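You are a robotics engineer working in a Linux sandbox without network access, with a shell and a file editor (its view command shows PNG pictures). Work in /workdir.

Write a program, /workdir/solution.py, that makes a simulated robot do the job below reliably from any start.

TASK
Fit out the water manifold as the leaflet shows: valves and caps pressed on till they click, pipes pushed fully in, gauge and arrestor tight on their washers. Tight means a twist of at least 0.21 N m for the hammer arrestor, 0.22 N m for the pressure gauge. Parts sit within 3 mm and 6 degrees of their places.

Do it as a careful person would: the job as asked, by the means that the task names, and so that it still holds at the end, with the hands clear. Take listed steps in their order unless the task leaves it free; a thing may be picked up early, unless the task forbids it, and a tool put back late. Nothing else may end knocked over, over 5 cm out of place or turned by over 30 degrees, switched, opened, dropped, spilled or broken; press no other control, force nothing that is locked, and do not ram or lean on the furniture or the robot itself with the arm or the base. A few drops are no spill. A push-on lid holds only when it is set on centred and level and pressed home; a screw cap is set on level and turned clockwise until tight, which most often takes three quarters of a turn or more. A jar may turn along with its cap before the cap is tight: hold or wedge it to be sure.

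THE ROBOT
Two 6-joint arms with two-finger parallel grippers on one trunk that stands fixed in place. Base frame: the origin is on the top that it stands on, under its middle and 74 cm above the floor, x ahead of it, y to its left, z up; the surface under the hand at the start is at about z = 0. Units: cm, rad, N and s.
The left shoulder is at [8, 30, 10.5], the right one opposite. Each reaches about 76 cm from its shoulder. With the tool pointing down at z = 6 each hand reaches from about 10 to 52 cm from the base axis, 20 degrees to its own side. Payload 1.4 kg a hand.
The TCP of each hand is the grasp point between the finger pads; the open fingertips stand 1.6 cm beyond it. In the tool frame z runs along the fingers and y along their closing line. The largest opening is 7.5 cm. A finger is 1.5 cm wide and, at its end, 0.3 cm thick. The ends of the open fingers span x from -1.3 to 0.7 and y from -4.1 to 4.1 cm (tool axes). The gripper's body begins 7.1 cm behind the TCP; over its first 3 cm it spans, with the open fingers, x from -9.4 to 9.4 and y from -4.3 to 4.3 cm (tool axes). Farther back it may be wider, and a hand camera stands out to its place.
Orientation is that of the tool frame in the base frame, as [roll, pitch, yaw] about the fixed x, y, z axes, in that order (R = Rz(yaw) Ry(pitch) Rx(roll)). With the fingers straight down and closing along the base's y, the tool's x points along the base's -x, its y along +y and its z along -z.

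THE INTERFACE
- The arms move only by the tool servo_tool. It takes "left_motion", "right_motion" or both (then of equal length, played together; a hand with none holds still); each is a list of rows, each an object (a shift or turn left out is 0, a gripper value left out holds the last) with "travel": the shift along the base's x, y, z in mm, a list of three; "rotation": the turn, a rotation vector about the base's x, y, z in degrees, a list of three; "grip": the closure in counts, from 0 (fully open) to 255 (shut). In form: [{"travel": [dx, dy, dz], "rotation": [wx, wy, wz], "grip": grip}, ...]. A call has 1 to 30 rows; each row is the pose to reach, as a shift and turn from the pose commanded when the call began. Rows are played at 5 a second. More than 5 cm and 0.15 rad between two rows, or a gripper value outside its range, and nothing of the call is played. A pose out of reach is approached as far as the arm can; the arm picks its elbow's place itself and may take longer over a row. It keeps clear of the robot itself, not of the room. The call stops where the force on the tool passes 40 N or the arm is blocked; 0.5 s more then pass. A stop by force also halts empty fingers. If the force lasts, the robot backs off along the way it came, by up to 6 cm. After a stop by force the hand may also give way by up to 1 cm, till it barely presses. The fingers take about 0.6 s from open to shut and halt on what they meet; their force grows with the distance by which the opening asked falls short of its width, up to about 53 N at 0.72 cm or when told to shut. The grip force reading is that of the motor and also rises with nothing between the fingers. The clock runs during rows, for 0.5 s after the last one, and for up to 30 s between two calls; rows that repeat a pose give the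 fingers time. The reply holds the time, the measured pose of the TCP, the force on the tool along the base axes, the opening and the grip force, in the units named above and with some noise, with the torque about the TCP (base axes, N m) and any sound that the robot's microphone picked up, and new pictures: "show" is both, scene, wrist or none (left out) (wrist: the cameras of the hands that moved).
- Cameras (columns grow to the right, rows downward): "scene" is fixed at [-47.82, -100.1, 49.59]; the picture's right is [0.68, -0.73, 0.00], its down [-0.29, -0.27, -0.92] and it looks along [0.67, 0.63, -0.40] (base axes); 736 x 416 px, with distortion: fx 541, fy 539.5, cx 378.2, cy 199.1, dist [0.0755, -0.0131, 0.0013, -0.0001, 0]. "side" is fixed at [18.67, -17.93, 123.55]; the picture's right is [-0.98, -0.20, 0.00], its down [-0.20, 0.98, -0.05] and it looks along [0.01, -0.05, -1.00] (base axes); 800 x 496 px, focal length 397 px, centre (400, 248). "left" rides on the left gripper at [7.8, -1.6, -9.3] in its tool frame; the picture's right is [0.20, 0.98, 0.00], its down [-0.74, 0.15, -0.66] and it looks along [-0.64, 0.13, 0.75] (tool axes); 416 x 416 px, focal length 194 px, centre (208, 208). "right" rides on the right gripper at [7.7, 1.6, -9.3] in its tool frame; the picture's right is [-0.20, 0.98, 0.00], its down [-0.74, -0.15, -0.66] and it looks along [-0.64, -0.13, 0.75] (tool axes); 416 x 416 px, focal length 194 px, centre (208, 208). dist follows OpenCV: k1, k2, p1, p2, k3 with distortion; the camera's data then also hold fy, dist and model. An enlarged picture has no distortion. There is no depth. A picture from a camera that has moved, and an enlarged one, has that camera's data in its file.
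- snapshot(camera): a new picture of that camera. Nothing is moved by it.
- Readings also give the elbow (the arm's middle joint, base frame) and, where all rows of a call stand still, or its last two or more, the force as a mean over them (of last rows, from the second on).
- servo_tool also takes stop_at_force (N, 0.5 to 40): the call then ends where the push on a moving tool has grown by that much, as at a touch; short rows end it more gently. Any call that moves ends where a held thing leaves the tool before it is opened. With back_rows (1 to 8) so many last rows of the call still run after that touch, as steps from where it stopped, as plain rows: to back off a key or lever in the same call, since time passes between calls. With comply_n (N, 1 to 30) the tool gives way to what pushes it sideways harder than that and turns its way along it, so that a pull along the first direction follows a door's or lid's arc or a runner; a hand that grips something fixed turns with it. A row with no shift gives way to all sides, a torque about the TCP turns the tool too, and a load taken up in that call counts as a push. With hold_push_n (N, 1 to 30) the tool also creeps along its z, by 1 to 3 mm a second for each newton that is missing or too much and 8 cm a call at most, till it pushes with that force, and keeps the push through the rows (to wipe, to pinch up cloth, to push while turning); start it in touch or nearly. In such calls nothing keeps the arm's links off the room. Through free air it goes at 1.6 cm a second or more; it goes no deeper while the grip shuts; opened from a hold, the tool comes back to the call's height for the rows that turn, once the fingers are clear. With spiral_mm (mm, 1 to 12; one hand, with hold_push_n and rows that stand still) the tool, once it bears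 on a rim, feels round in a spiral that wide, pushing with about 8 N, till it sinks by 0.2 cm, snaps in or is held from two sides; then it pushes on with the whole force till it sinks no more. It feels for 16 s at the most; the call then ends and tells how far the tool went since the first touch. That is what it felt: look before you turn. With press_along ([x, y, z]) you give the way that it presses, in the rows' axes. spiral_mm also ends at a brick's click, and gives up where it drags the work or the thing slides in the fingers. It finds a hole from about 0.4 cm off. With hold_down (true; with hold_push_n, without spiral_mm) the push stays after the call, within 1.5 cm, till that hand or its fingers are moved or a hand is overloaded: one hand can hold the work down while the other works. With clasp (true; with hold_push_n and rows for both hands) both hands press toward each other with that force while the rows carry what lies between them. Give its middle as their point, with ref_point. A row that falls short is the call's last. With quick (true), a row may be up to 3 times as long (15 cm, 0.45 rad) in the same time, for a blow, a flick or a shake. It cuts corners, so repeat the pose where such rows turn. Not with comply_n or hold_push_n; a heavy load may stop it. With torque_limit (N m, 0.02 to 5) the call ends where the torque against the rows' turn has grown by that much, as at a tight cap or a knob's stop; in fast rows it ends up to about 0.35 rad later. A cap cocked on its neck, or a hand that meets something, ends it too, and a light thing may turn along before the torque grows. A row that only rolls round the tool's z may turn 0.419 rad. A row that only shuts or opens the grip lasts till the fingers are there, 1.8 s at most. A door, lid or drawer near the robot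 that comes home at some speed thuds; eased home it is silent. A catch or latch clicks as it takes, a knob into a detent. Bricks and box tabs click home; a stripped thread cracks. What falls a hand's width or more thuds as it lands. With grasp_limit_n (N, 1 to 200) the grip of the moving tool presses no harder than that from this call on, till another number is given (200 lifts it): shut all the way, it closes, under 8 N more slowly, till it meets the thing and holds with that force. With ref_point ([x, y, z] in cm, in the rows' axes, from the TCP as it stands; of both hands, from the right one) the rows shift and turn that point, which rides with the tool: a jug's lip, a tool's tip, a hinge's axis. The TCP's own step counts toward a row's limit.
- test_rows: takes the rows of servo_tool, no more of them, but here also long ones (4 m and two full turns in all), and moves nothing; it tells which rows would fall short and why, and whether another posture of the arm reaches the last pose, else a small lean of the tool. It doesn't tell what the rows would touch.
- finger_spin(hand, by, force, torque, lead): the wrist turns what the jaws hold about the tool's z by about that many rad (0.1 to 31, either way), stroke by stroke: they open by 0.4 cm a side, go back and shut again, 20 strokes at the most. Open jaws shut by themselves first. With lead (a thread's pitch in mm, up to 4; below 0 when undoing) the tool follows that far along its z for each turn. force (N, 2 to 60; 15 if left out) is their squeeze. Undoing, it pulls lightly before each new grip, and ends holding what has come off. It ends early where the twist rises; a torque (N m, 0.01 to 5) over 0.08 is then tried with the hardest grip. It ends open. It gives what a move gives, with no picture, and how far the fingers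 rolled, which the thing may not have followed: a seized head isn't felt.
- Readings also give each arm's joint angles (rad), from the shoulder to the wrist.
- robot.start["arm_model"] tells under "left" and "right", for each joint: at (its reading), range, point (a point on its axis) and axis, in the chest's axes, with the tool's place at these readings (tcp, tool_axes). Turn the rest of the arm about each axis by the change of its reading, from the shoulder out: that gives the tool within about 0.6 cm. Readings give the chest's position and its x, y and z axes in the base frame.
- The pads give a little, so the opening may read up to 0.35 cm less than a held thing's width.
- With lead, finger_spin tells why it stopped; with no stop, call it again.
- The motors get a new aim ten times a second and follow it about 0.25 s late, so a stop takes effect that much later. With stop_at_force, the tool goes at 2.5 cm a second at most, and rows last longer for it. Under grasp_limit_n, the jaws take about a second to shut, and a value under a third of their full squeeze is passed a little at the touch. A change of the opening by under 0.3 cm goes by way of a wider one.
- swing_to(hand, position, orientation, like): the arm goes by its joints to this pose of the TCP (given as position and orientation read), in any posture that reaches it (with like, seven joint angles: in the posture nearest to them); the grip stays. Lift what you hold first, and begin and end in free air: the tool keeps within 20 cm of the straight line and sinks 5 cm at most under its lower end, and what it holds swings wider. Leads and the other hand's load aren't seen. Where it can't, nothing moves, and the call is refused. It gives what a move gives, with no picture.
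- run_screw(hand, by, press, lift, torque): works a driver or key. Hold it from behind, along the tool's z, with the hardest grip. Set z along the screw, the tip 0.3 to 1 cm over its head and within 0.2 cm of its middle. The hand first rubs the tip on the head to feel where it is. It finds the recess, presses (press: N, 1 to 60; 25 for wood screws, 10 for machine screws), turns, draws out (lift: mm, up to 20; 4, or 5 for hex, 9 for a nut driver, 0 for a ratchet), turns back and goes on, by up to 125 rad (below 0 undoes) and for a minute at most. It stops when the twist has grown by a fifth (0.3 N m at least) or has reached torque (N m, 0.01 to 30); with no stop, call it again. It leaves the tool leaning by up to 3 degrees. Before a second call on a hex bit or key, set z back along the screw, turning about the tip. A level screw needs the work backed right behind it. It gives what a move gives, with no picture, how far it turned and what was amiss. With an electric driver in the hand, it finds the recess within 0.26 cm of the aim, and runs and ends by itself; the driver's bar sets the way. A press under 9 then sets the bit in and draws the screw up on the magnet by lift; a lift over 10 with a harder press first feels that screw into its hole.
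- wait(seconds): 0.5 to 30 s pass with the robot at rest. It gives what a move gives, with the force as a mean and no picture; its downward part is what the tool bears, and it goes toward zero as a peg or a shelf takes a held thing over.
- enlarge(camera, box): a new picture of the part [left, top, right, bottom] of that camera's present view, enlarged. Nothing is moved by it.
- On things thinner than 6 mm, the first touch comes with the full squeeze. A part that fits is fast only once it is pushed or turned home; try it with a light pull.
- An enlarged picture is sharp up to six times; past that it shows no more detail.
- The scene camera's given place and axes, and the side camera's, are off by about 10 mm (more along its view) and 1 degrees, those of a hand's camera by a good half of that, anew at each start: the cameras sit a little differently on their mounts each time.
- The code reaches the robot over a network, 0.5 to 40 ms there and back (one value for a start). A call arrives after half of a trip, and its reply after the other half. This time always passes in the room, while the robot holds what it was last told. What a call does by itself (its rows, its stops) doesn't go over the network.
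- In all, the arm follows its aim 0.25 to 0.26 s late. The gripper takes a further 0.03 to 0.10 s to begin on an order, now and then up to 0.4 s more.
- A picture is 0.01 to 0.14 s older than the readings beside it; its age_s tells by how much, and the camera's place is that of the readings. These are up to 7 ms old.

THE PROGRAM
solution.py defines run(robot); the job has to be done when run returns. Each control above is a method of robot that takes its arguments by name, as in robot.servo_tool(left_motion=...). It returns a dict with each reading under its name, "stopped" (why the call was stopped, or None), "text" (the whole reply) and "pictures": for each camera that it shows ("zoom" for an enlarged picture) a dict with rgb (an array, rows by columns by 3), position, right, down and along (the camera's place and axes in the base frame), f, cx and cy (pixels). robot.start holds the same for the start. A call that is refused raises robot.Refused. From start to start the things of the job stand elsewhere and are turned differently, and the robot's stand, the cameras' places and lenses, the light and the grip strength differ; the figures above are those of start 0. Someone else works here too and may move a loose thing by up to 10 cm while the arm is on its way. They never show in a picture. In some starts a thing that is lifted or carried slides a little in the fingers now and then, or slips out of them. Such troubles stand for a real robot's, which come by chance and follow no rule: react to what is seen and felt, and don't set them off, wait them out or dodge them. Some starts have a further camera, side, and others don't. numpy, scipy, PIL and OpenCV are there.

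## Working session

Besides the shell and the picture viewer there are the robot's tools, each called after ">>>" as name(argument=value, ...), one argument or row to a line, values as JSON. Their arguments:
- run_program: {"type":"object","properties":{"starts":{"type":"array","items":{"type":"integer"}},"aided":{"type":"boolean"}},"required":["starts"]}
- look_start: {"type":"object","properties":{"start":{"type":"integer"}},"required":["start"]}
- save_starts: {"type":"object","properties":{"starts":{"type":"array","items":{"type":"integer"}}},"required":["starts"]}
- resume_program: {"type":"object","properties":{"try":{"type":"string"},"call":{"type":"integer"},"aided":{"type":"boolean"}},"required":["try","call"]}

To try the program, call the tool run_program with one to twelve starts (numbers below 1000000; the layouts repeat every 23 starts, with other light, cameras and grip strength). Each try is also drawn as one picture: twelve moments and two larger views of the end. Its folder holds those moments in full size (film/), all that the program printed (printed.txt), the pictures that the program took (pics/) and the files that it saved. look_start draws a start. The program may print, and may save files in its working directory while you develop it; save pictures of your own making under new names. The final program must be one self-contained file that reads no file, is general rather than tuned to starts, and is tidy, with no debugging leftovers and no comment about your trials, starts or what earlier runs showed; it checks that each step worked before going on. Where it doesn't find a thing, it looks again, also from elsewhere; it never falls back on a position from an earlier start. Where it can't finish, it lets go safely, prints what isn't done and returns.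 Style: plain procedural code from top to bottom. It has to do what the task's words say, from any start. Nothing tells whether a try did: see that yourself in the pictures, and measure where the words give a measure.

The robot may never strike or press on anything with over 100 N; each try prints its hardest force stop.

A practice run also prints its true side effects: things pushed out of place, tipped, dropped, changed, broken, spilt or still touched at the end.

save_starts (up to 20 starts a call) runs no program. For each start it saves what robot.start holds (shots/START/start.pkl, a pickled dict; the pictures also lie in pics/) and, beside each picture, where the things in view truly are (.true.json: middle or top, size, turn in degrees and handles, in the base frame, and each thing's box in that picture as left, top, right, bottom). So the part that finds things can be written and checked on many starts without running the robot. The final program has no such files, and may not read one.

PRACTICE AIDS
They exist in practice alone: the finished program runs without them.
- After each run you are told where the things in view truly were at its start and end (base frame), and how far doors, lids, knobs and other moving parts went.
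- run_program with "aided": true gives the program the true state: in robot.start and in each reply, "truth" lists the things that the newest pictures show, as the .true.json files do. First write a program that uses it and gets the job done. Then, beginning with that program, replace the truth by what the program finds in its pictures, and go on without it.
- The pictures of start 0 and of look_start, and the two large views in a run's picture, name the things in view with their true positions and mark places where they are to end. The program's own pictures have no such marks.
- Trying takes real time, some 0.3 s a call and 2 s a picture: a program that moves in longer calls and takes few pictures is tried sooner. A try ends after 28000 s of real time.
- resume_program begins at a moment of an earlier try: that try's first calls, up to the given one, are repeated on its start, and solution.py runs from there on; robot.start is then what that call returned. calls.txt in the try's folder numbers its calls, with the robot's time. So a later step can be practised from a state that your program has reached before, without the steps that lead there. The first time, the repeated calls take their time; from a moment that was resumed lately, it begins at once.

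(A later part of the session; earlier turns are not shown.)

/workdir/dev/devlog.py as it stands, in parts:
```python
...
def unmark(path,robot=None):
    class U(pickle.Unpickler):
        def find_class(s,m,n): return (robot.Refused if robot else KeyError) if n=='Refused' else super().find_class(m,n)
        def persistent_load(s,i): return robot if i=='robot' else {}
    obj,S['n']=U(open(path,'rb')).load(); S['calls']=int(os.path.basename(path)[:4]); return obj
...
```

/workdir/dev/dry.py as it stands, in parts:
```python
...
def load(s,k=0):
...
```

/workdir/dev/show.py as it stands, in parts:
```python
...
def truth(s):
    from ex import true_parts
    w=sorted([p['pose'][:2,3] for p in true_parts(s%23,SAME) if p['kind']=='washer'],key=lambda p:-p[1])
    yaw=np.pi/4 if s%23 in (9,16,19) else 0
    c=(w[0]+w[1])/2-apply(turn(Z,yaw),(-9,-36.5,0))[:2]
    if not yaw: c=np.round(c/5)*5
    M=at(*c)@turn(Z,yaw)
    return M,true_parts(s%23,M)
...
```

```bash
cd /workdir && W=200 dev/lg 74 1246 1328 | grep -v '>>' | head -50
```

```text
1246 1051.2 IN PLACE pipe 239 0.329 0.329 0.765 [-0. -0.48 -0.05 -0.1 0.01 -0.02]
1246 1051.2 STEP 11 pipe red 3.9
1251 1051.2 plan pipe 1051 568 [24.63] left 1.6 [0.19 22.46] [-1.35 0.58 1.54 1.09 0.16 -1.31 -1.2 0.91 0.9 0.66 0.44 -1.2]
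1251 1051.2 plan pipe 11553 613 [24.63 30.2 36.21 42.23] left 1.6 [0.19 22.46] [-1.35 0.58 1.54 1.09 0.16 -1.31 -1.2 0.91 0.9 0.66 0.44 -1.2]
1251 1051.2 plan pipe 1051 568 [24.63] left 1.6 [0.19 22.46] [-1.35 0.58 1.54 1.09 0.16 -1.31 -1.2 0.91 0.9 0.66 0.44 -1.2]
1251 1051.2 plan pipe 11553 613 [24.63 30.2 36.21 42.23] left 1.6 [0.19 22.46] [-1.35 0.58 1.54 1.09 0.16 -1.31 -1.2 0.91 0.9 0.66 0.44 -1.2]
1251 1051.2 plan pipe 1051 568 [24.63] left 1.6 [0.19 22.46] [-1.35 0.58 1.54 1.09 0.16 -1.31 -1.2 0.91 0.9 0.66 0.44 -1.2]
1251 1051.2 plan pipe 11553 613 [24.63 30.2 36.21 42.23] left 1.6 [0.19 22.46] [-1.35 0.58 1.54 1.09 0.16 -1.31 -1.2 0.91 0.9 0.66 0.44 -1.2]
1251 1051.2 MOVE pipe left 1.6 24.634 True [-16.02 25.24 0.86] [-1. 0. 0.] [-1.35 0.58 1.54 1.09 0.16 -1.31]
1276 1087.8 check_place pipe 246 0.613 [0. -0.01 -0.32 0.17 -0.34 0.09] [-15.85 24.9 0.94]
1280 1092.0 check_place pipe 247 0.742 [-0. -0. 0.1 0.13 -0. -0.01] [-15.73 24.9 0.93]
1280 1092.0 close_in [0.12 0.19 -0.04] [-1.7 0.5 0.5]
1282 1095.0 touch [-0.06 0.21 -0.15] [1.3 -3.3 6.7]
1283 1096.3 shut 1.44
1285 1098.2 check_hold pipe 248 0.652 0.678 [-0.15 -0.02 0.83 -0.05 -0.02 -0.03] [-2.23 -0.03 0.38] 1.44
1302 1104.8 check_hold pipe 249 0.563 0.568 [0.03 0.31 -0.21 0.02 0.01 -0.01] [-2.21 -0.02 0.36] 1.44
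1303 1104.8 SIGHT pipe [1.46 -1.04 3.62] [-0. 0.65 -0.59] drift [0.08 0.02 0.01] [-2.2 4.2 -0.3]
1306 1111.8 push 2 [-0.26 0.47 1.97] [1.27 2.05 -2.73] [-8.6 7.7 -0.2]
1307 1111.8 check_hold pipe 251 0.626 0.65 [0. -0.13 -0.01 0. 0. -0.01] [-2.21 -0.02 0.36] 1.44
1308 1111.8 SIGHT pipe [-0.18 0.45 2.32] [1.27 1.96 -2.63] drift [0.43 -0.02 -0.05] [-8.6 7.7 -0.2]
1311 1118.8 push 2 [-0.52 0.62 2.29] [1.29 2.52 -2.8] [-9.7 8.6 -0.5]
1312 1118.8 check_hold pipe 253 0.629 0.655 [0. -0.11 -0. 0. 0. -0.] [-2.21 -0.02 0.35] 1.44
1313 1118.8 SIGHT pipe [-0.34 0.31 2.26] [1.29 2.44 -2.72] drift [0.4 -0.03 -0.12] [-9.7 8.6 -0.5]
1316 1126.3 push 2 [-0.38 0.38 0.03] [0.67 0.31 -0.75] [-6.9 7.2 -1.7]
1317 1126.3 check_hold pipe 255 0.574 0.593 [-0. -0.25 0.04 -0.01 -0. -0.01] [-2.22 -0.02 0.34] 1.44
1318 1126.3 SIGHT pipe [0.01 -0.04 -0.08] [0.67 0.11 -0.61] drift [0.3 -0.05 -0.16] [-6.9 7.2 -1.7]
1319 1128.1 push 4.0 [-0.04 -0.01 -0.18] [0.53 -0.04 -0.71] [-6. 3.1 2.2]
1320 1129.6 push 7.0 [-0.03 -0.01 -0.34] [0.29 -0.34 -0.46] [-5.7 0.5 3.1]
1321 1131.1 push 10.0 [-0.06 -0.01 -0.49] [0.13 -0.61 -0.45] [-11.8 6.2 0.5]
1323 1132.5 check_hold pipe 257 0.548 0.574 [0. -0.29 0.02 -0. -0. -0.01] [-2.22 -0.02 0.33] 1.44
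1324 1132.5 SIGHT pipe [-0.01 -0.05 -0.09] [0.04 -0.42 -1.05] drift [0.15 -0.03 -0.12] [0.4 0.4 0.]
1328 1138.8 IN PLACE pipe 259 0.391 0.391 0.645 [-0.01 -0.88 -0.53 0.03 0.06 -0.04]
1328 1138.8 STEP 12 pipe blue -3.9
```

```bash
cd /workdir && python - <<'E'
import pickle,cv2,numpy as np
ims=[]
for s in (69,74):
    P=pickle.load(open(f'runs/031_start{s}/out.pkl','rb'))
    print(len(P),[p['rgb'].shape for p in P])
    ims.append(np.hstack([cv2.resize(p['rgb'],(500,500)) for p in (P[2],P[3])]))
cv2.imwrite('v/a.png',np.vstack(ims)[:,:,::-1])
E
```

```text
6 [(496, 800, 3), (416, 736, 3), (496, 800, 3), (496, 800, 3), (416, 736, 3), (416, 736, 3)]
6 [(496, 800, 3), (416, 736, 3), (496, 800, 3), (496, 800, 3), (416, 736, 3), (416, 736, 3)]
```

View /workdir/v/a.png

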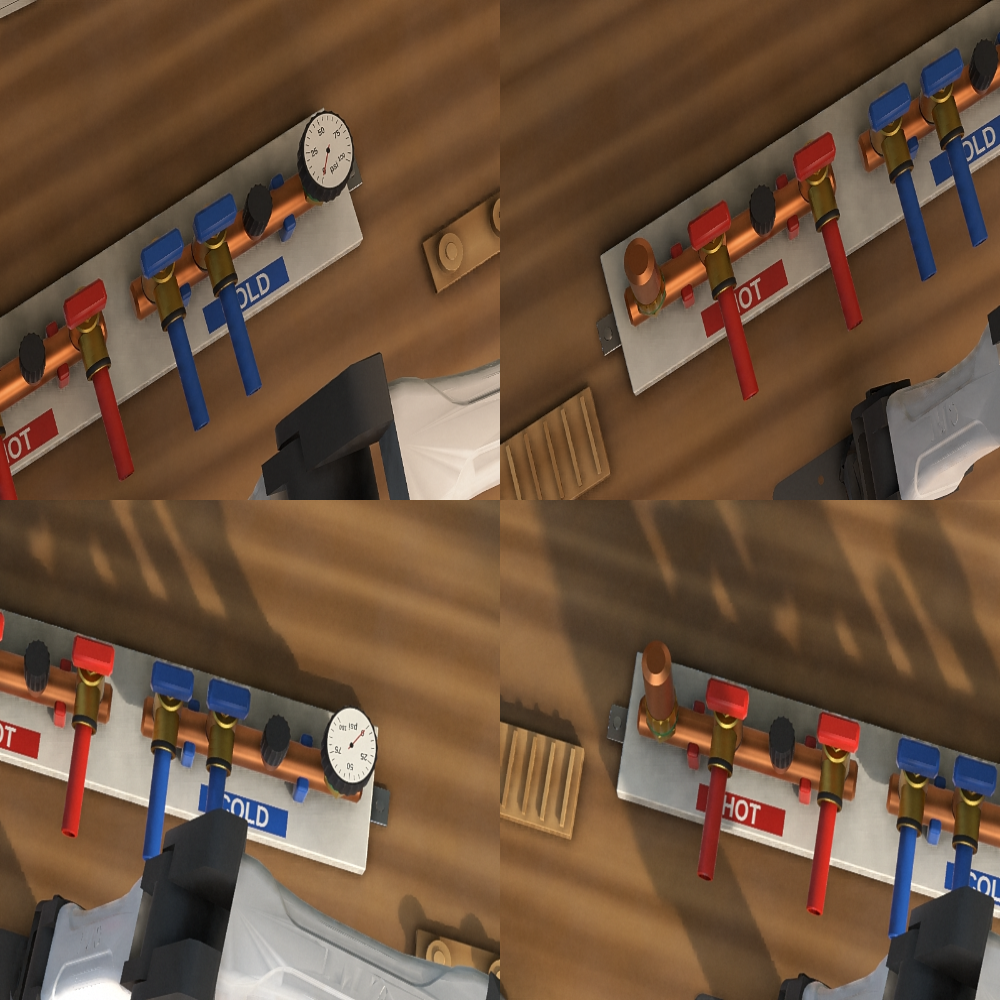

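```bash
cd /workdir; W=260 dev/lg 72 951 1135 'guess|calibrate|  fix|found|plan ' | head -50
```

```text
 951 1020.5 IN PLACE pipe 253 0.332 0.332 0.756 [-0. -0.19 -0.14 -0.1 0.02 -0.02]
 951 1020.5 STEP 11 pipe red 3.9
1093 1020.5 CLEAR handle [-13.81 9.77 1.06] inf 12.888
1093 1020.5 MOVE handle left 1.6 12.888 False [-13.81 9.77 1.06] [-0. 0. 1.] [-1.39 0.87 0.95 0.91 0.12 0.2]
1094 1020.5 travel right [-1.7 0.35 1.1 1.48 0. 0.] [0.73 12.07 0.]
1095 1036.4 follow 20 miss [-1. 7. -15. 17. -5. -1.] way [-1. 1. -1. 1. -1. -1.] lag [5. 6. 12. 13. 8. 5.] [2.1 3.4 -3.5] -0.03
1106 1036.4 travel left [-1.39 0.88 0.82 1.04 0.12 0.2] [0. 20.16 8.79]
1108 1045.0 >> servo_tool left hand out of reach, approached as far as the arm can: row 3 (row 3: the arm would meet the robot's body; short by 0.7 cm and 0.017 rad)
1109 1050.8 follow 25 miss [-1. -32. 38. -29. -0. 4.] way [0. 0. -1. 1. 0. 0.] lag [6. 5. 9. 6. 8. 7.] [-1.5 5.4 -1.5] 0.04
1116 1050.8 travel left [-1.39 0.88 0.82 1.04 0.12 0.2] [6.35 0.33 12.26]
1117 1055.9 >> servo_tool left hand out of reach, approached as far as the arm can: row 21 (row 21: the arm would meet the robot's body; short by 0.3 cm and 0.0 rad)
1117 1055.9 ERROR travel
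1118 1057.0 >> servo_tool left hand out of reach, approached as far as the arm can: row 3 (row 3: the arm would meet the robot's body; short by 0.4 cm and 0.017 rad)
1119 1057.0 check_place handle 254 0.636 [0.35 1.16 -0.38 -0.07 0.08 -0.03] [-13.88 9.85 0.13]
1119 1057.0 STEP 11 pipe red 3.9
```

```bash
cd /workdir && W=260 dev/lg 72 1969 2095 'guess|calibrate|  fix|found' | head -60; W=220 dev/lg 60 1342 1802 'guess|calibrate|  fix|follow|travel' | head -50
```

```text
1969 1516.3 IN PLACE handle 374 0.404 0.404 0.933 [0.05 0.12 0.34 -0.03 -0.03 -0.04]
1969 1516.3 STEP 17 handle blue -9.3
1997 1516.3 travel right [-1.7 0.35 1.1 1.48 0. 0.] [1.07 12.06 0.]
1998 1526.6 follow 17 miss [1. 3. -3. 2. 6. 1.] way [-1. 1. -1. -0. 0. 1.] lag [5. 6. 10. 13. 8. 6.] [1.7 3.2 -3.] -0.02
2001 1526.6 travel left [-1.27 0.55 1.08 1.25 0. -1.87] [0. 10.86 6.65]
2002 1532.9 follow 25 miss [-9. 4. -8. 8. 9. -5.] way [0. 1. -1. 1. 0. 0.] lag [6. 6. 9. 6. 8. 7.] [-3.1 9.3 -4.4] -0.05
2012 1532.9 STEP 17 handle blue -9.3
2027 1532.9 plan handle 13774 565 [inf 55.97 61.98 68.] left 4.0 [43.43 0.78 0.05 5.7] [-1.52 0.93 0.87 1.18 -0.58 -1.45 -1.44 -0.1 2.39 0.28 -0.33 -0.61]
2027 1532.9 MOVE handle left 4.0 55.967 False [-13.91 9.9 1.07] [-0. 0. 1.] [-1.52 0.93 0.87 1.18 -0.58 -1.45]
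2035 1532.9 travel left [-1.52 0.94 0.72 1.31 -0.58 -1.45] [0. 7.7 12.55]
2036 1546.3 follow 24 miss [-7. 5. -3. 1. 2. 13.] way [0. 1. -1. 1. -1. 0.] lag [6. 6. 8. 6. 9. 7.] [0.7 7.4 -2.1] -0.02
2040 1547.8 check_place handle 387 0.576 [-0.01 0.01 -0.05 0.02 -0.02 -0.05] [-13.88 9.88 0.12]
2043 1554.9 follow 23 miss [1. -14. -2. 8. 7. 7.] way [-0. -0. 1. -1. 0. -0.] lag [6. 6. 8. 6. 9. 7.] [0. -7.8 2.3] -0.05
2044 1554.9 check_place handle 388 0.67 [-0. -0. 0.36 0.17 -0.01 0.01] [-13.71 9.87 0.14]
2044 1554.9 close_in [-0.13 -0.01 -0.83] [0. -7.8 2.3]
2045 1557.8 follow 10 miss [1. 3. 1. -4. 3. -0.] way [0. 0. -1. 1. 0. 0.] lag [6. 6. 8. 6. 9. 7.] [0. 4.8 -0.6] 0.0
2046 1559.7 >> servo_tool left hand out of reach, approached as far as the arm can: row 7 (row 7: the arm would meet the robot's body; short by 0.4 cm and 0.0 rad)
2047 1563.6 follow 15 miss [1. 2. -10. 10. -1. -4.] way [0. 0. -1. 1. 0. 0.] lag [6. 6. 8. 6. 9. 7.] [1. 7.1 -2.] 0.0
2048 1563.6 check_place handle 389 0.588 [-0.45 0.21 -1.09 -0.24 -0.01 -0.01] [-13.94 9.86 0.12]
2048 1563.6 STEP 17 handle blue -9.3
2063 1563.6 plan handle 13784 576 [inf 53.32 59.33 65.35] left 4.0 [40.78 0.78 0.05 5.7] [-1.52 0.9 0.91 1.14 -0.57 -1.43 -1.44 -0.1 2.4 0.28 -0.33 -0.61]
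2063 1563.6 MOVE handle left 4.0 53.32 False [-13.94 9.87 1.02] [0.01 -0. 1.] [-1.52 0.9 0.91 1.14 -0.57 -1.43]
2078 1563.6 travel left [-1.52 0.91 0.77 1.27 -0.57 -1.43] [7.68 2.23 12.76]
2079 1575.8 follow 26 miss [-4. 28. -13. 13. 0. 6.] way [0. 0. 1. -1. 0. 0.] lag [6. 6. 8. 6. 9. 7.] [-0.6 0.1 0.3] -0.02
2083 1577.1 check_place handle 392 0.618 [0.12 -0.07 -0.04 -0.04 0.03 0.] [-13.98 9.89 0.12]
2085 1583.4 follow 19 miss [-1. -12. -6. 9. -3. -3.] way [-0. -0. 1. -1. -0. -0.] lag [6. 6. 9. 7. 9. 7.] [0.2 -6.7 4.] -0.15
2086 1583.4 check_place handle 393 0.72 [-0.06 -0.02 0.02 0.13 -0.04 -0.03] [-13.86 9.86 0.1]
2086 1583.4 close_in [-0.29 -0.06 -0.82] [0.2 -6.7 4.]
2087 1586.2 follow 9 miss [0. -3. -6. 3. -0. -0.] way [0. 0. -1. 1. 0. 0.] lag [6. 6. 9. 7. 9. 7.] [1.1 12.3 -3.4] -0.03
2088 1588.4 >> servo_tool left hand out of reach, approached as far as the arm can: row 8 (row 8: the arm would meet the robot's body; short by 0.5 cm and 0.0 rad)
2089 1591.5 follow 12 miss [2. 14. -28. 21. 0. -0.] way [0. 0. -1. 1. 0. 0.] lag [6. 6. 9. 7. 9. 7.] [-0.2 5.5 -2.3] 0.0
2090 1591.5 check_place handle 394 0.593 [-0.1 0.12 -0.06 -0. 0.03 0.04] [-13.86 9.89 0.14]
2090 1591.5 STEP 17 handle blue -9.3
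1342 1298.3 IN PLACE handle 335 0.435 0.435 0.914 [-0.05 0.27 -0.2 -0.01 0.01 -0.12]
1342 1298.3 STEP 15 handle red 3.9
1446 1311.3 found red handle [-19.15 49.93 -0.01] 338
1446 1311.3 STEP 15 handle red 3.9
1478 1311.3 plan handle 12700 297 [inf 13.36 19.37 25.41] left 4.0 [2.38 0.88 0.06 0.95] [-0.44 0.18 2.39 1.15 0.31 -0.39 -0.81 0.23 2.26 0.64 0.64 -1.58]
1478 1311.3 MOVE handle left 4.0 13.357 False [-19.15 49.93 0.9] [-0. 0. 1.] [-0.44 0.18 2.39 1.15 0.31 -0.39]
1484 1322.4 check_place handle 339 NO
1493 1330.2 found red handle [-19.13 49.95 -0.04] 342
1493 1330.2 STEP 15 handle red 3.9
1529 1330.2 plan handle 12698 563 [inf 17.63 23.61 29.65] left 4.0 [7.12 0.41 0.06 0.95] [-0.53 -0.11 2.49 1.08 0.23 -0.54 -0.93 0.15 2.2 0.74 0.38 -1.71]
1550 1330.2 plan handle 12698 224 [13.33 12.37 18.35 24.38] left 1.6 [1.36 0.88 0.11 0.95] [-1.32 0.33 2.18 1.25 -0.08 0.19 -0.77 0.24 2.26 0.67 0.64 -1.53]
1557 1330.2 plan handle 12696 61 [inf 12.36 18.4 24.43] left 1.6 [0.03 0.03 0.02 6.28] [-1.18 -0.04 2.28 0.92 0.03 -0.23 -1.3 0.43 1.71 1.01 0.03 0.29]
1557 1330.2 CLEAR unblock handle [-18.98 42.24 1.08] 17.626 12.374 12.361
1557 1330.2 MOVE handle left 1.6 12.361 False [-18.98 42.24 1.08] [-0. 0. 1.] [-1.18 -0.04 2.28 0.92 0.03 -0.23]
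1570 1353.5 check_place handle 345 0.601 [-0.02 0.03 -1.02 0.04 0.06 -0.01] [-18.94 42.3 0.18]
1573 1357.2 check_place handle 346 0.709 [-0. 0. 0.07 0.03 -0.01 -0.06] [-18.91 42.29 0.12]
1573 1357.2 close_in [0.17 -0.04 -0.17] [-0.1 -0.2 1.4]
1574 1358.6 shut 1.56
1576 1360.3 check_hold handle 347 0.5 0.573 [0.3 0.36 0.19 -0.12 0. 0.03] [0.9 -0. 2.16] 1.56
1579 1365.1 check_hold handle 348 0.502 0.542 [-0.12 -0. 0.07 0.01 0.01 -0.01] [0.91 0. 2.14] 1.56
1581 1368.6 DOWN [-15. 30. 0.] [0. 0. 0. -0.11 0.11 0.08]
1585 1373.4 check_place handle 349 0.537 [0.01 0.04 0.19 -0.05 0.32 0.17] [-15.05 30.32 0.17]
1585 1373.4 STEP 15 handle red 3.9
1625 1392.2 found red handle [-19.2 49.91 -0.02] 352
1663 1416.1 found cap [-32.22 -74.01 1.29] 381
1669 1420.0 found cap [-16.53 -72.34 1.23] 383
1802 1471.7 STEP 15 handle red 3.9
```

```bash
cd /workdir && python dev/show.py 60 338 339 342 352 && python - <<'E'
import sys; sys.path.insert(0,'dev')
from show import *
M,T=truth(60)
np.set_printoptions(precision=2,suppress=True)
for p in T:
    if p['kind']=='handle': print(p['colour'],p['pose'][:3,3],np.degrees(np.arctan2(p['pose'][1,0],p['pose'][0,0])))
for f in sorted(glob.glob('runs/031_start60/marks/*_job.pkl'))[-6:]:
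    job,n=devlog.unmark(f)
    print(f,[(p['colour'],p['pose'][:3,3],round(np.degrees(np.arctan2(p['pose'][1,0],p['pose'][0,0])))) for p in job['parts'] if p['kind']=='handle' and not p['fitted']])
print([a['pedestal'][:3,3] for a in job['arms']])
E
grep -n "handle" runs/031_start60/log.txt | grep -E "found|gone" | head -20
```

```text
red [ 6.6 32.9  0. ] -167.0
red [-19.1  50.    0. ] 93.0
blue [-18.9  42.3   0. ] 126.0
blue [11.8 15.8  0. ] 179.0
runs/031_start60/marks/1296_job.pkl [('red', array([ 6.52, 32.83,  0.07]), 13), ('red', array([-19.14,  50.17,  -0.06]), 94), ('blue', array([-18.98,  42.24,   0.18]), 127), ('blue', array([11.68, 15.73,  0.23]), 179)]
runs/031_start60/marks/1342_job.pkl [('red', array([-19.14,  50.17,   0.  ]), 94), ('blue', array([-18.98,  42.24,   0.18]), 127), ('blue', array([11.68, 15.73,  0.23]), 179)]
runs/031_start60/marks/1446_job.pkl [('blue', array([-18.98,  42.24,   0.18]), 127), ('blue', array([11.68, 15.73,  0.23]), 179), ('red', array([-19.15,  49.93,  -0.01]), 94)]
runs/031_start60/marks/1493_job.pkl [('blue', array([-18.98,  42.24,   0.18]), 127), ('blue', array([11.68, 15.73,  0.23]), 179), ('red', array([-19.13,  49.95,  -0.04]), 94)]
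runs/031_start60/marks/1585_job.pkl [('blue', array([-15.05,  30.32,   0.17]), 90), ('blue', array([11.68, 15.73,  0.23]), 179), ('red', array([-19.13,  49.95,   0.  ]), 94)]
runs/031_start60/marks/1802_job.pkl [('blue', array([-15.05,  30.32,   0.17]), 90), ('blue', array([11.68, 15.73,  0.23]), 179), ('red', array([-19.2 ,  49.91,  -0.02]), 94)]
[array([-23.8 ,  -0.03,   0.  ]), array([-23.66,  60.14,   0.  ])]
119: 137  120.0  found red handle [ 6.52 32.83  0.07] 44
123: 138  120.0  found red handle [-19.14  50.17  -0.06] 45
136: 141  120.0  found blue handle [-18.98  42.24   0.18] 48
148: 145  125.1  found blue handle [11.68 15.73  0.23] 51
1298:1446 1311.3  found red handle [-19.15  49.93  -0.01] 338
1316:1493 1330.2  found red handle [-19.13  49.95  -0.04] 342
1363:1625 1392.2  found red handle [-19.2   49.91  -0.02] 352
```

View /workdir/v/a.png

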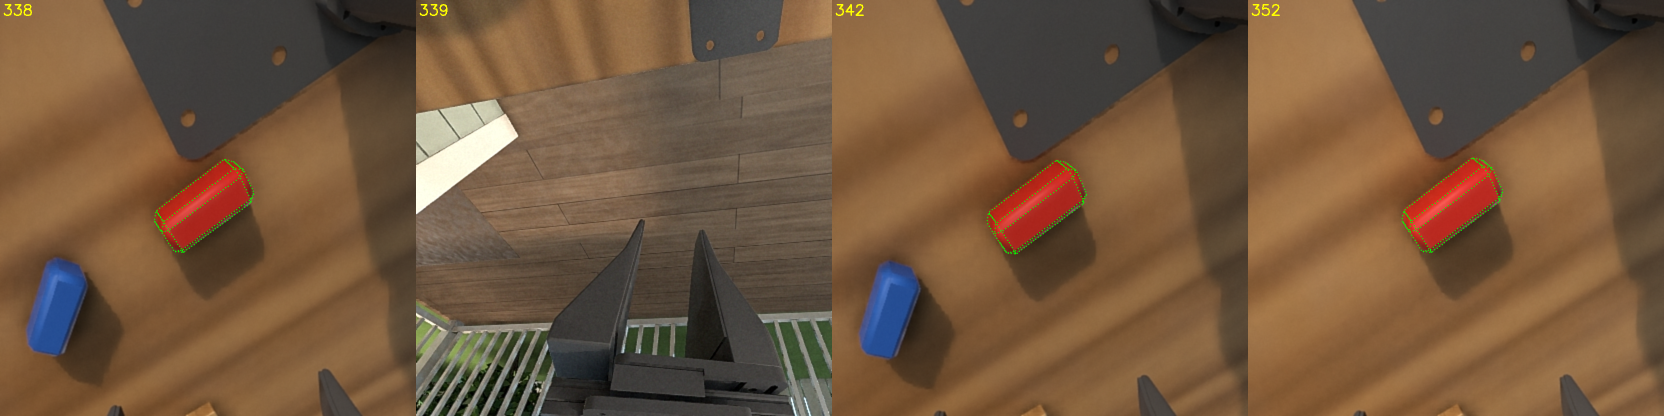

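```bash
cd /workdir && cat src/68_recognise.py src/75_survey.py
```

```text
# ---------------------------------------------------------------- recognising the parts

KINDS = {"white": ["gauge"], "copper": ["arrestor"], "green": ["washer"], "red": ["pipe", "handle"],
         "blue": ["pipe", "handle"], "brass": ["valve"], "black": ["cap", "gauge"]}
# The turns in which a part comes to rest on a level top.
LIES = {"washer": [SAME], "arrestor": [SAME, *ROUND @ turn(Y, 1.6)], "cap": [SAME, *ROUND[:12] @ turn(Y, QUARTER)],
        "gauge": [*FLIP, *ROUND @ turn(Y, 1.15), *ROUND @ turn(Y, QUARTER)],
        "valve": [*ROUND, *ROUND @ turn(Y, QUARTER), *ROUND @ turn(Y, -QUARTER), *ROUND @ turn(X, 0.8)],
        "pipe": ROUND[:12] @ turn(Y, QUARTER), "handle": ROUND[:12]}
# Parts whose outline doesn't tell where their hole is: the turns that hide it, and pairs of points in and beside it.
HOLES = {"cap": (FLIP, ROUND[:, None, :3, X] * [[0.55], [1.0]]),
         "handle": (all_round(X, 4), ROUND[::12, None, :3, X] * [[0.1], [0.9]])}
ANYHOW = np.array([nudge(SAME, np.r_[spin, 0, 0, 0]) for spin in Rotation.random(400, 0).as_rotvec()])
RACKS = {"washer": 1.5, "pipe": 1.0}
ON_A_TOP = np.array([0.002, 0.002, 0.3, 1.0, 1.0, 0.4])
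ON_A_PEG = np.array([0.13, 0.13, 0.3, 1.0, 1.0, 0.4])
TUMBLED = np.array([0.3, 0.3, 0.3, 1.5, 1.5, 2.0])
CLOSELY = (16, 10, 6, 4, 3, 3)
# How far across and along the manifold parts are sought.
WORKPLACE = (46, 78)


def middle(part):
    return apply(part["pose"], SHAPES[part["kind"]]["middle"])


def span(part):
    return 2 * SHAPES[part["kind"]]["size"] + 5


def heights(part):
    return apply(part["pose"], SHAPES[part["kind"]]["points"])[:, Z]


def standing_in(job, view, *but):
    """The parts that may show in a view."""
    return [part for part in job["parts"] if all(part is not other for other in but)
            and abs(pixels(view, apply(inv(view["eye"]), middle(part))) - len(view["rgb"]) / 2).max() < 400]


def forget(job, part):
    job["parts"] = [other for other in job["parts"] if other is not part]


def unspun(kind, pose, like):
    """Of the poses in which a part looks the same, the one most like the given pose."""
    pose = nearest(pose @ ALIKE[kind], like)
    relative = inv(pose) @ like
    spin = np.arctan2(relative[1, 0] - relative[0, 1], relative[0, 0] + relative[1, 1])
    return pose @ turn(Z, spin * (len(ALIKE[kind]) > 2))


def paints_about(job, arm, view, part):
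    """The paints in a view with the other things left out, except those behind the part's expected place."""
    things, points = around(job, arm, part), apply(part["pose"], SHAPES[part["kind"]]["edges"][:40, :3])
    before = [thing for thing in things if hidden_by(thing, view["eye"][:3, 3], points, 0).mean() > 0.2]
    return np.where(silhouette(view, [part]) == UNSEEN, paints(view, things), paints(view, before))


def merit(painted, drawn):
    """What each pixel is worth as a sign of the paint that is drawn there."""
    return np.select([(painted == UNSEEN) | (drawn == UNSEEN) | (drawn == CODE["wood"]), painted == drawn,
                      painted == CODE["wood"]], [0.0, 1.0, -1.0], -0.3).astype(np.float32)


def colour_match(view, painted, part):
    """How well a part's colours agree with the picture (-1 to 1), the share of it in sight, and its pixels."""
    drawn = silhouette(view, [part])
    worth = merit(painted, drawn)
    spots = pixels(view, apply(inv(view["eye"]) @ part["pose"], SHAPES[part["kind"]]["edges"][:60, :3]))
    framed = ((spots > 0) & (spots < len(drawn))).all(1).mean()
    seen = np.count_nonzero(worth)
    return worth.sum() / (seen + 1), framed * seen / (np.count_nonzero(merit(drawn, drawn)) + 1), worth.sum()


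def place_by_colour(view, painted, part):
    """Shift a part on its level to where its colours best match the picture. Gives how well they do."""
    small = dict(view, rgb=painted[2::4, 2::4], f=view["f"] / 4, centre=(view["centre"] - 2) / 4)
    drawn = silhouette(small, [part])
    left, top, wide, high = cv2.boundingRect(np.uint8(drawn != UNSEEN))
    if not wide:
        return 0.0
    local = apply(inv(view["eye"]), middle(part))
    reach = int(min(4 * small["f"] / max(local[Z], 1), 40))
    window = np.pad(small["rgb"], reach, constant_values=UNSEEN)[top:top + high + 2 * reach, left:left + wide + 2 * reach]
    drawn = drawn[top:top + high, left:left + wide]
    totals = sum(cv2.matchTemplate(merit(window, code), np.float32(drawn == code), cv2.TM_CCORR)
                 for code in set(drawn.flat) - {UNSEEN})
    _, best, _, shift = cv2.minMaxLoc(totals)
    target = on_level(small, pixels(small, local) + shift - reach, middle(part)[Z])
    part["pose"] = at(*target - middle(part)) @ part["pose"]
    return best


def recognise(job, arm, view, point, paint, tumbled=False):
    """The part that a patch of paint near a point belongs to, or None."""
    painted = paints(view, around(job, arm))
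    screens = hand_in(view) + [MANIFOLD] + standing_in(job, view)
    on_plate = (abs(point[:2]) < SHAPES["manifold"]["high"][:2]).all()
    guesses = [{"kind": kind, "colour": paint if paint in ("red", "blue") else "", "fitted": False,
                "spread": TUMBLED if tumbled else ON_A_PEG if kind == "washer" else ON_A_TOP,
                "unsure": kind in job["fallen"],
                "pose": resting(kind, at(*point) @ lie @ at(*-SHAPES[kind]["middle"]), level)}
               for kind in KINDS[paint] for lie in (ANYHOW if tumbled else LIES[kind])
               for level in ([1.5] if on_plate else {0, 0 if tumbled else RACKS.get(kind, 0)})]
    totals = np.array([place_by_colour(view, painted, guess) for guess in guesses])
    found = []
    for part in (guesses[k] for k in np.argsort(-totals)[:12 if tumbled else 8] if totals[k] > 0.55 * totals.max() > 16):
        pose, score, _ = fit([(view, part["kind"], SAME, screens)], part["pose"], part["spread"], CLOSELY,
                             middle(part), 250)
        part["pose"] = unspun(part["kind"], pose, part["pose"])
        agreement, share, total = colour_match(view, painted, part)
        if score > max(0.33, 0.75 - 0.6 * share) and agreement > 0.35 and share > 0.4:
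            found.append((score + total / (16 * totals.max()), part))
        log("    guess", view["id"], paint, part["kind"], score, agreement, share, total / 16, part["pose"][:3, 3], part["pose"][:3, Z], part["pose"][:2, X]) if not found or found[-1][1] is part and found[-1][0] == max(f[0] for f in found) else 0  #D
    return max(found, key=lambda pair: pair[0])[1] if found else None


def look_round(job, arm, target=None, tumbled=None):
    """Bring the list of parts up to date with what the camera sees from where it is."""
    view = photograph(arm)
    take_fix(arm, view, standing_in(job, view))
    for part in job["parts"]:
        if not part["fitted"] and part is not target and norm(middle(part) - view["eye"][:3, 3]) < 45:
            agreement, share, _ = colour_match(view, paints_about(job, arm, view, part), part)
            if share > 0.7 and agreement < -0.1:
                log(" gone", part["kind"], part["pose"][:3, 3], view["id"], agreement)  #D
                forget(job, part)
    for paint in (paint for paint, kinds in KINDS.items() if tumbled in kinds or not tumbled):
        tried = []
        while points := [point for point in patches(view, paints(view, around(job, arm)), paint, WORKPLACE)
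                         if norm(point - view["eye"][:3, 3]) < (35 if target or tumbled else 75)
                         and all(norm(point - other) > 2 for other in tried)][:6 - len(tried)]:
            tried.append(points[0])
            close = photograph(arm, points[0], 17)
            part = recognise(job, arm, close, points[0], paint, tumbled)
            mark("rec%04d" % close["id"], (dict(job, arms=[dict(a, reply=0, fixes=[]) for a in job["arms"]]), arm["name"], points[0], paint))  #D
            if part:
                log(" found", part["colour"], part["kind"], part["pose"][:3, 3], close["id"])  #D
                mark("fit%04d" % close["id"], (close["eye"], part["kind"], part["pose"]))  #D
                job["parts"].append(part)
            else:
                job["hints"].append((paint, points[0]))


def hole_sign(view, kind, pose, screens):
    """How much a view speaks for a part's hole being where this pose has it."""
    pose, score, _ = fit([(view, kind, SAME, screens)], pose, np.repeat([0.02, 0.5], 3), CLOSELY)
    eye, points = view["eye"][:3, 3], apply(pose, HOLES[kind][1])
    covered = any(hidden_by(screen, eye, points[:, 1], 0.1).any() for screen in screens)
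    if covered or score < 0.2 or unit(pose[:3, 3] - eye) @ pose[:3, Z] < 0.35:
        return 0.3 * score
    light = np.log(cv2.GaussianBlur(view["rgb"].max(2).astype(np.float32), (0, 0), 2) + 6)
    shades = cv2.remap(light, np.float32(pixels(view, apply(inv(view["eye"]), points))), None, cv2.INTER_LINEAR)
    return 0.3 * score + abs(shades[:, 0] - shades[:, 1]).mean() - 0.19


# ---------------------------------------------------------------- finding the manifold and the leaflet

ALONG = np.arange(-25, 25.1)
MANIFOLD_PROBES = np.array(probe_grid("white", [-3.5], ALONG[abs(abs(ALONG) - 12.8) > 4.6], 1.53)
                           + probe_grid("copper", [0], ALONG[abs(abs(ALONG) - 11) < 9], 3.6)
                           + probe_grid("red", [-4, -3], range(9, 18), 1.53)
                           + probe_grid("blue", [-4, -3], range(-17, -8), 1.53))


def find_manifold(arm, view):
    """Seek the manifold by its labels in one view, and calibrate the arm by it. Tells whether it showed."""
    painted, eye = paints(view, []), view["eye"][:3, 3]
    guesses, fits = [SAME], [(None, 0.35, None)]
    for end, paint in ((1, "red"), (-1, "blue")):
        for label in patches(view, painted, paint):
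            poses = np.vstack([at(*eye + far * (label - eye)) @ all_round(Z, 120) @ at(3.5, -end * along, -1.5)
                               for far in np.arange(0.85, 1.16, 0.05) for along in (9.8, 12.8, 15.8)])
            alike = likeness(view, poses, MANIFOLD_PROBES)
            guesses += [poses[k] for k in np.argsort(-alike)[:2] if alike[k] > 8]
    for guess in guesses:
        points = outline(view, "manifold", guess, hand_in(view), 600)[0]
        if len(points) > 450:
            found = fit([(view, "manifold", SAME, hand_in(view))], guess, np.repeat([0.08, 2], 3),
                        (20, 16, 12, 8, 8, 5, 3), points.mean(0), 300)
            if likeness(view, found[0][None], MANIFOLD_PROBES)[0] > 0:
                fits.append(found)
    pose = best_of(fits)[0]
    if pose is None:
        return False
    view["eye"] = inv(pose) @ view["eye"]
    if not arm["fixes"]:
        stand = inv(pose) @ arm["stand"]
        arm["stand"] = at(*stand[:2, 3]) @ turn(Z, np.arctan2(stand[Y, X], stand[X, X]))
    return take_fix(arm, view, [])


def find_leaflet(views):
    """The leaflet on its stand behind the manifold, or None."""
    across = np.linspace(-20.3, 20.3, 9)
    probes = np.array([(*apply(LEAFLET_SLANT, (0, y, z)), CODE["white"]) for y in across for z in (0.8, 4, 10, 18)]
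                      + probe_grid("wood", [-1], across, 0) + probe_grid("wood", [0, 2, 4], [-22.5, 22.5], 0))
    spots = np.array([at(x, y) for x in np.arange(8, 45, 1.5) for y in range(-50, 51, 2)])
    poses = (spots[:, None] @ turn(Z, np.radians(np.arange(-40, 41, 5)))).reshape(-1, 4, 4)
    rough = poses[np.argmax(sum(likeness(view, poses, probes) for view in views))]
    pose, score, _ = fit([(view, "leaflet", SAME, hand_in(view)) for view in views], rough,
                         [0.001, 0.001, 0.1, 2, 2, 0.01], (12, 8, 6, 6), most=100)
    log("leaflet", score, pose[:2, 3], np.degrees(np.arctan2(pose[1, 0], pose[0, 0])))  #D
    return {"kind": "leaflet", "pose": pose} if score > 0.3 else None


def get_bearings(job):
    """Calibrate both arms on the manifold and find what stands in their way. Tells whether that worked."""
    views = []
    for arm in job["arms"]:
        follow(arm, [craned(arm, 0), tucked(arm, 0)])
        if not any(follow(arm, [tucked(arm, swing)]) and find_fingers(arm) for swing in (0, -0.6, 0.6, -1.2)):
            return False
    for arm in job["arms"]:
        own = []
        for posture in [craned(arm, swing) for swing in (-0.4, 0.2, 0.8, 1.4)] + [tucked(arm, 1.4 - 0.7 * k) for k in range(4)]:
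            follow(arm, [posture])
            own.append(photograph(arm))
        follow(arm, [arm["berth"]])
        arm["table"] = np.median([tones(view)[:150] for view in own[1:-1]], axis=(0, 1, 2))
        for seeking in (True, False):
            for view in own:
                view.update(table=arm["table"], eye=tool_at(arm, view["joints"], view["way"]) @ arm["camera"])
                if seeking:
                    find_manifold(arm, view)
        views += own if arm["fixes"] else []
    job["arms"].sort(key=lambda arm: -len(arm["fixes"]))
    first, second = job["arms"]
    leaflet = views and find_leaflet(views)
    if not leaflet:
        return False
    stand = first["pedestal"] @ inv(first["foot"]) @ second["foot"]
    second.update(stand=stand, pedestal=stand, trim=np.zeros(len(TRIM_SPREAD)), fixes=[])
    # The arms keep in front of the leaflet's top edge, or within the room that they have already passed through.
    passed = np.vstack([arm_balls(arm, np.linspace(arm["berth"], tucked(arm, 1.4), 9), 7.5) for arm in job["arms"]])
    limit = max(leaflet["pose"][X, 3] + 15, (passed[:, X] + passed[:, 3]).max() + 2.2)
    job["fixtures"] += [leaflet, {"kind": "backdrop", "pose": at(limit)}]
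    log("limit", limit)  #D
    for arm in (second, first):
        for y, heading, distance in ((14, 0, 34), (-14, 0, 34), (-12, 1.5, 26), (-15, -1.5, 26), (12, -1.5, 26), (15, 1.5, 26)):
            y = np.clip(y, arm["stand"][Y, 3] - 50, arm["stand"][Y, 3] + 50)
            if face(job, arm, (0, y, 4), distance, 0.5, heading):
                find_manifold(arm, photograph(arm))
    # Where there is room over the table, the nearer arm parks leaning away, so that the other can work at its foot.
    leaning = np.array([1.7 * first["side"], 0.35, 1.1, 1.48, 0.0, 0.0])
    if (abs(tool_at(first, leaning)[:2, 3]) < np.multiply(WORKPLACE, 0.75)).all() and free_room(job, first, leaning) >= 2:
        first["berth"] = leaning
    return all(len(arm["fixes"]) > 1 for arm in job["arms"])


def loose(job, kind, colour):
    return [part for part in job["parts"] if (part["kind"], part["colour"], part["fitted"]) == (kind, colour, False)]


def all_known(job, wanted):
    return all(len(loose(job, *name)) >= wanted.count(name) for name in wanted)


def sweep(job, wanted, offset=0.0):
    """Look over the table with one arm after the other till all the wanted parts are known."""
    for arm in job["arms"]:
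        swings = np.array([1.5, 0.75, 0, -0.75, -1.5]) + offset
        for posture in [craned(arm, swing) for swing in swings] + [tucked(arm, swing) for swing in swings[::-1]]:
            if all_known(job, wanted):
                return
            if free_room(job, arm, posture) > 1 and travel(job, arm, posture):
                look_round(job, arm)
```

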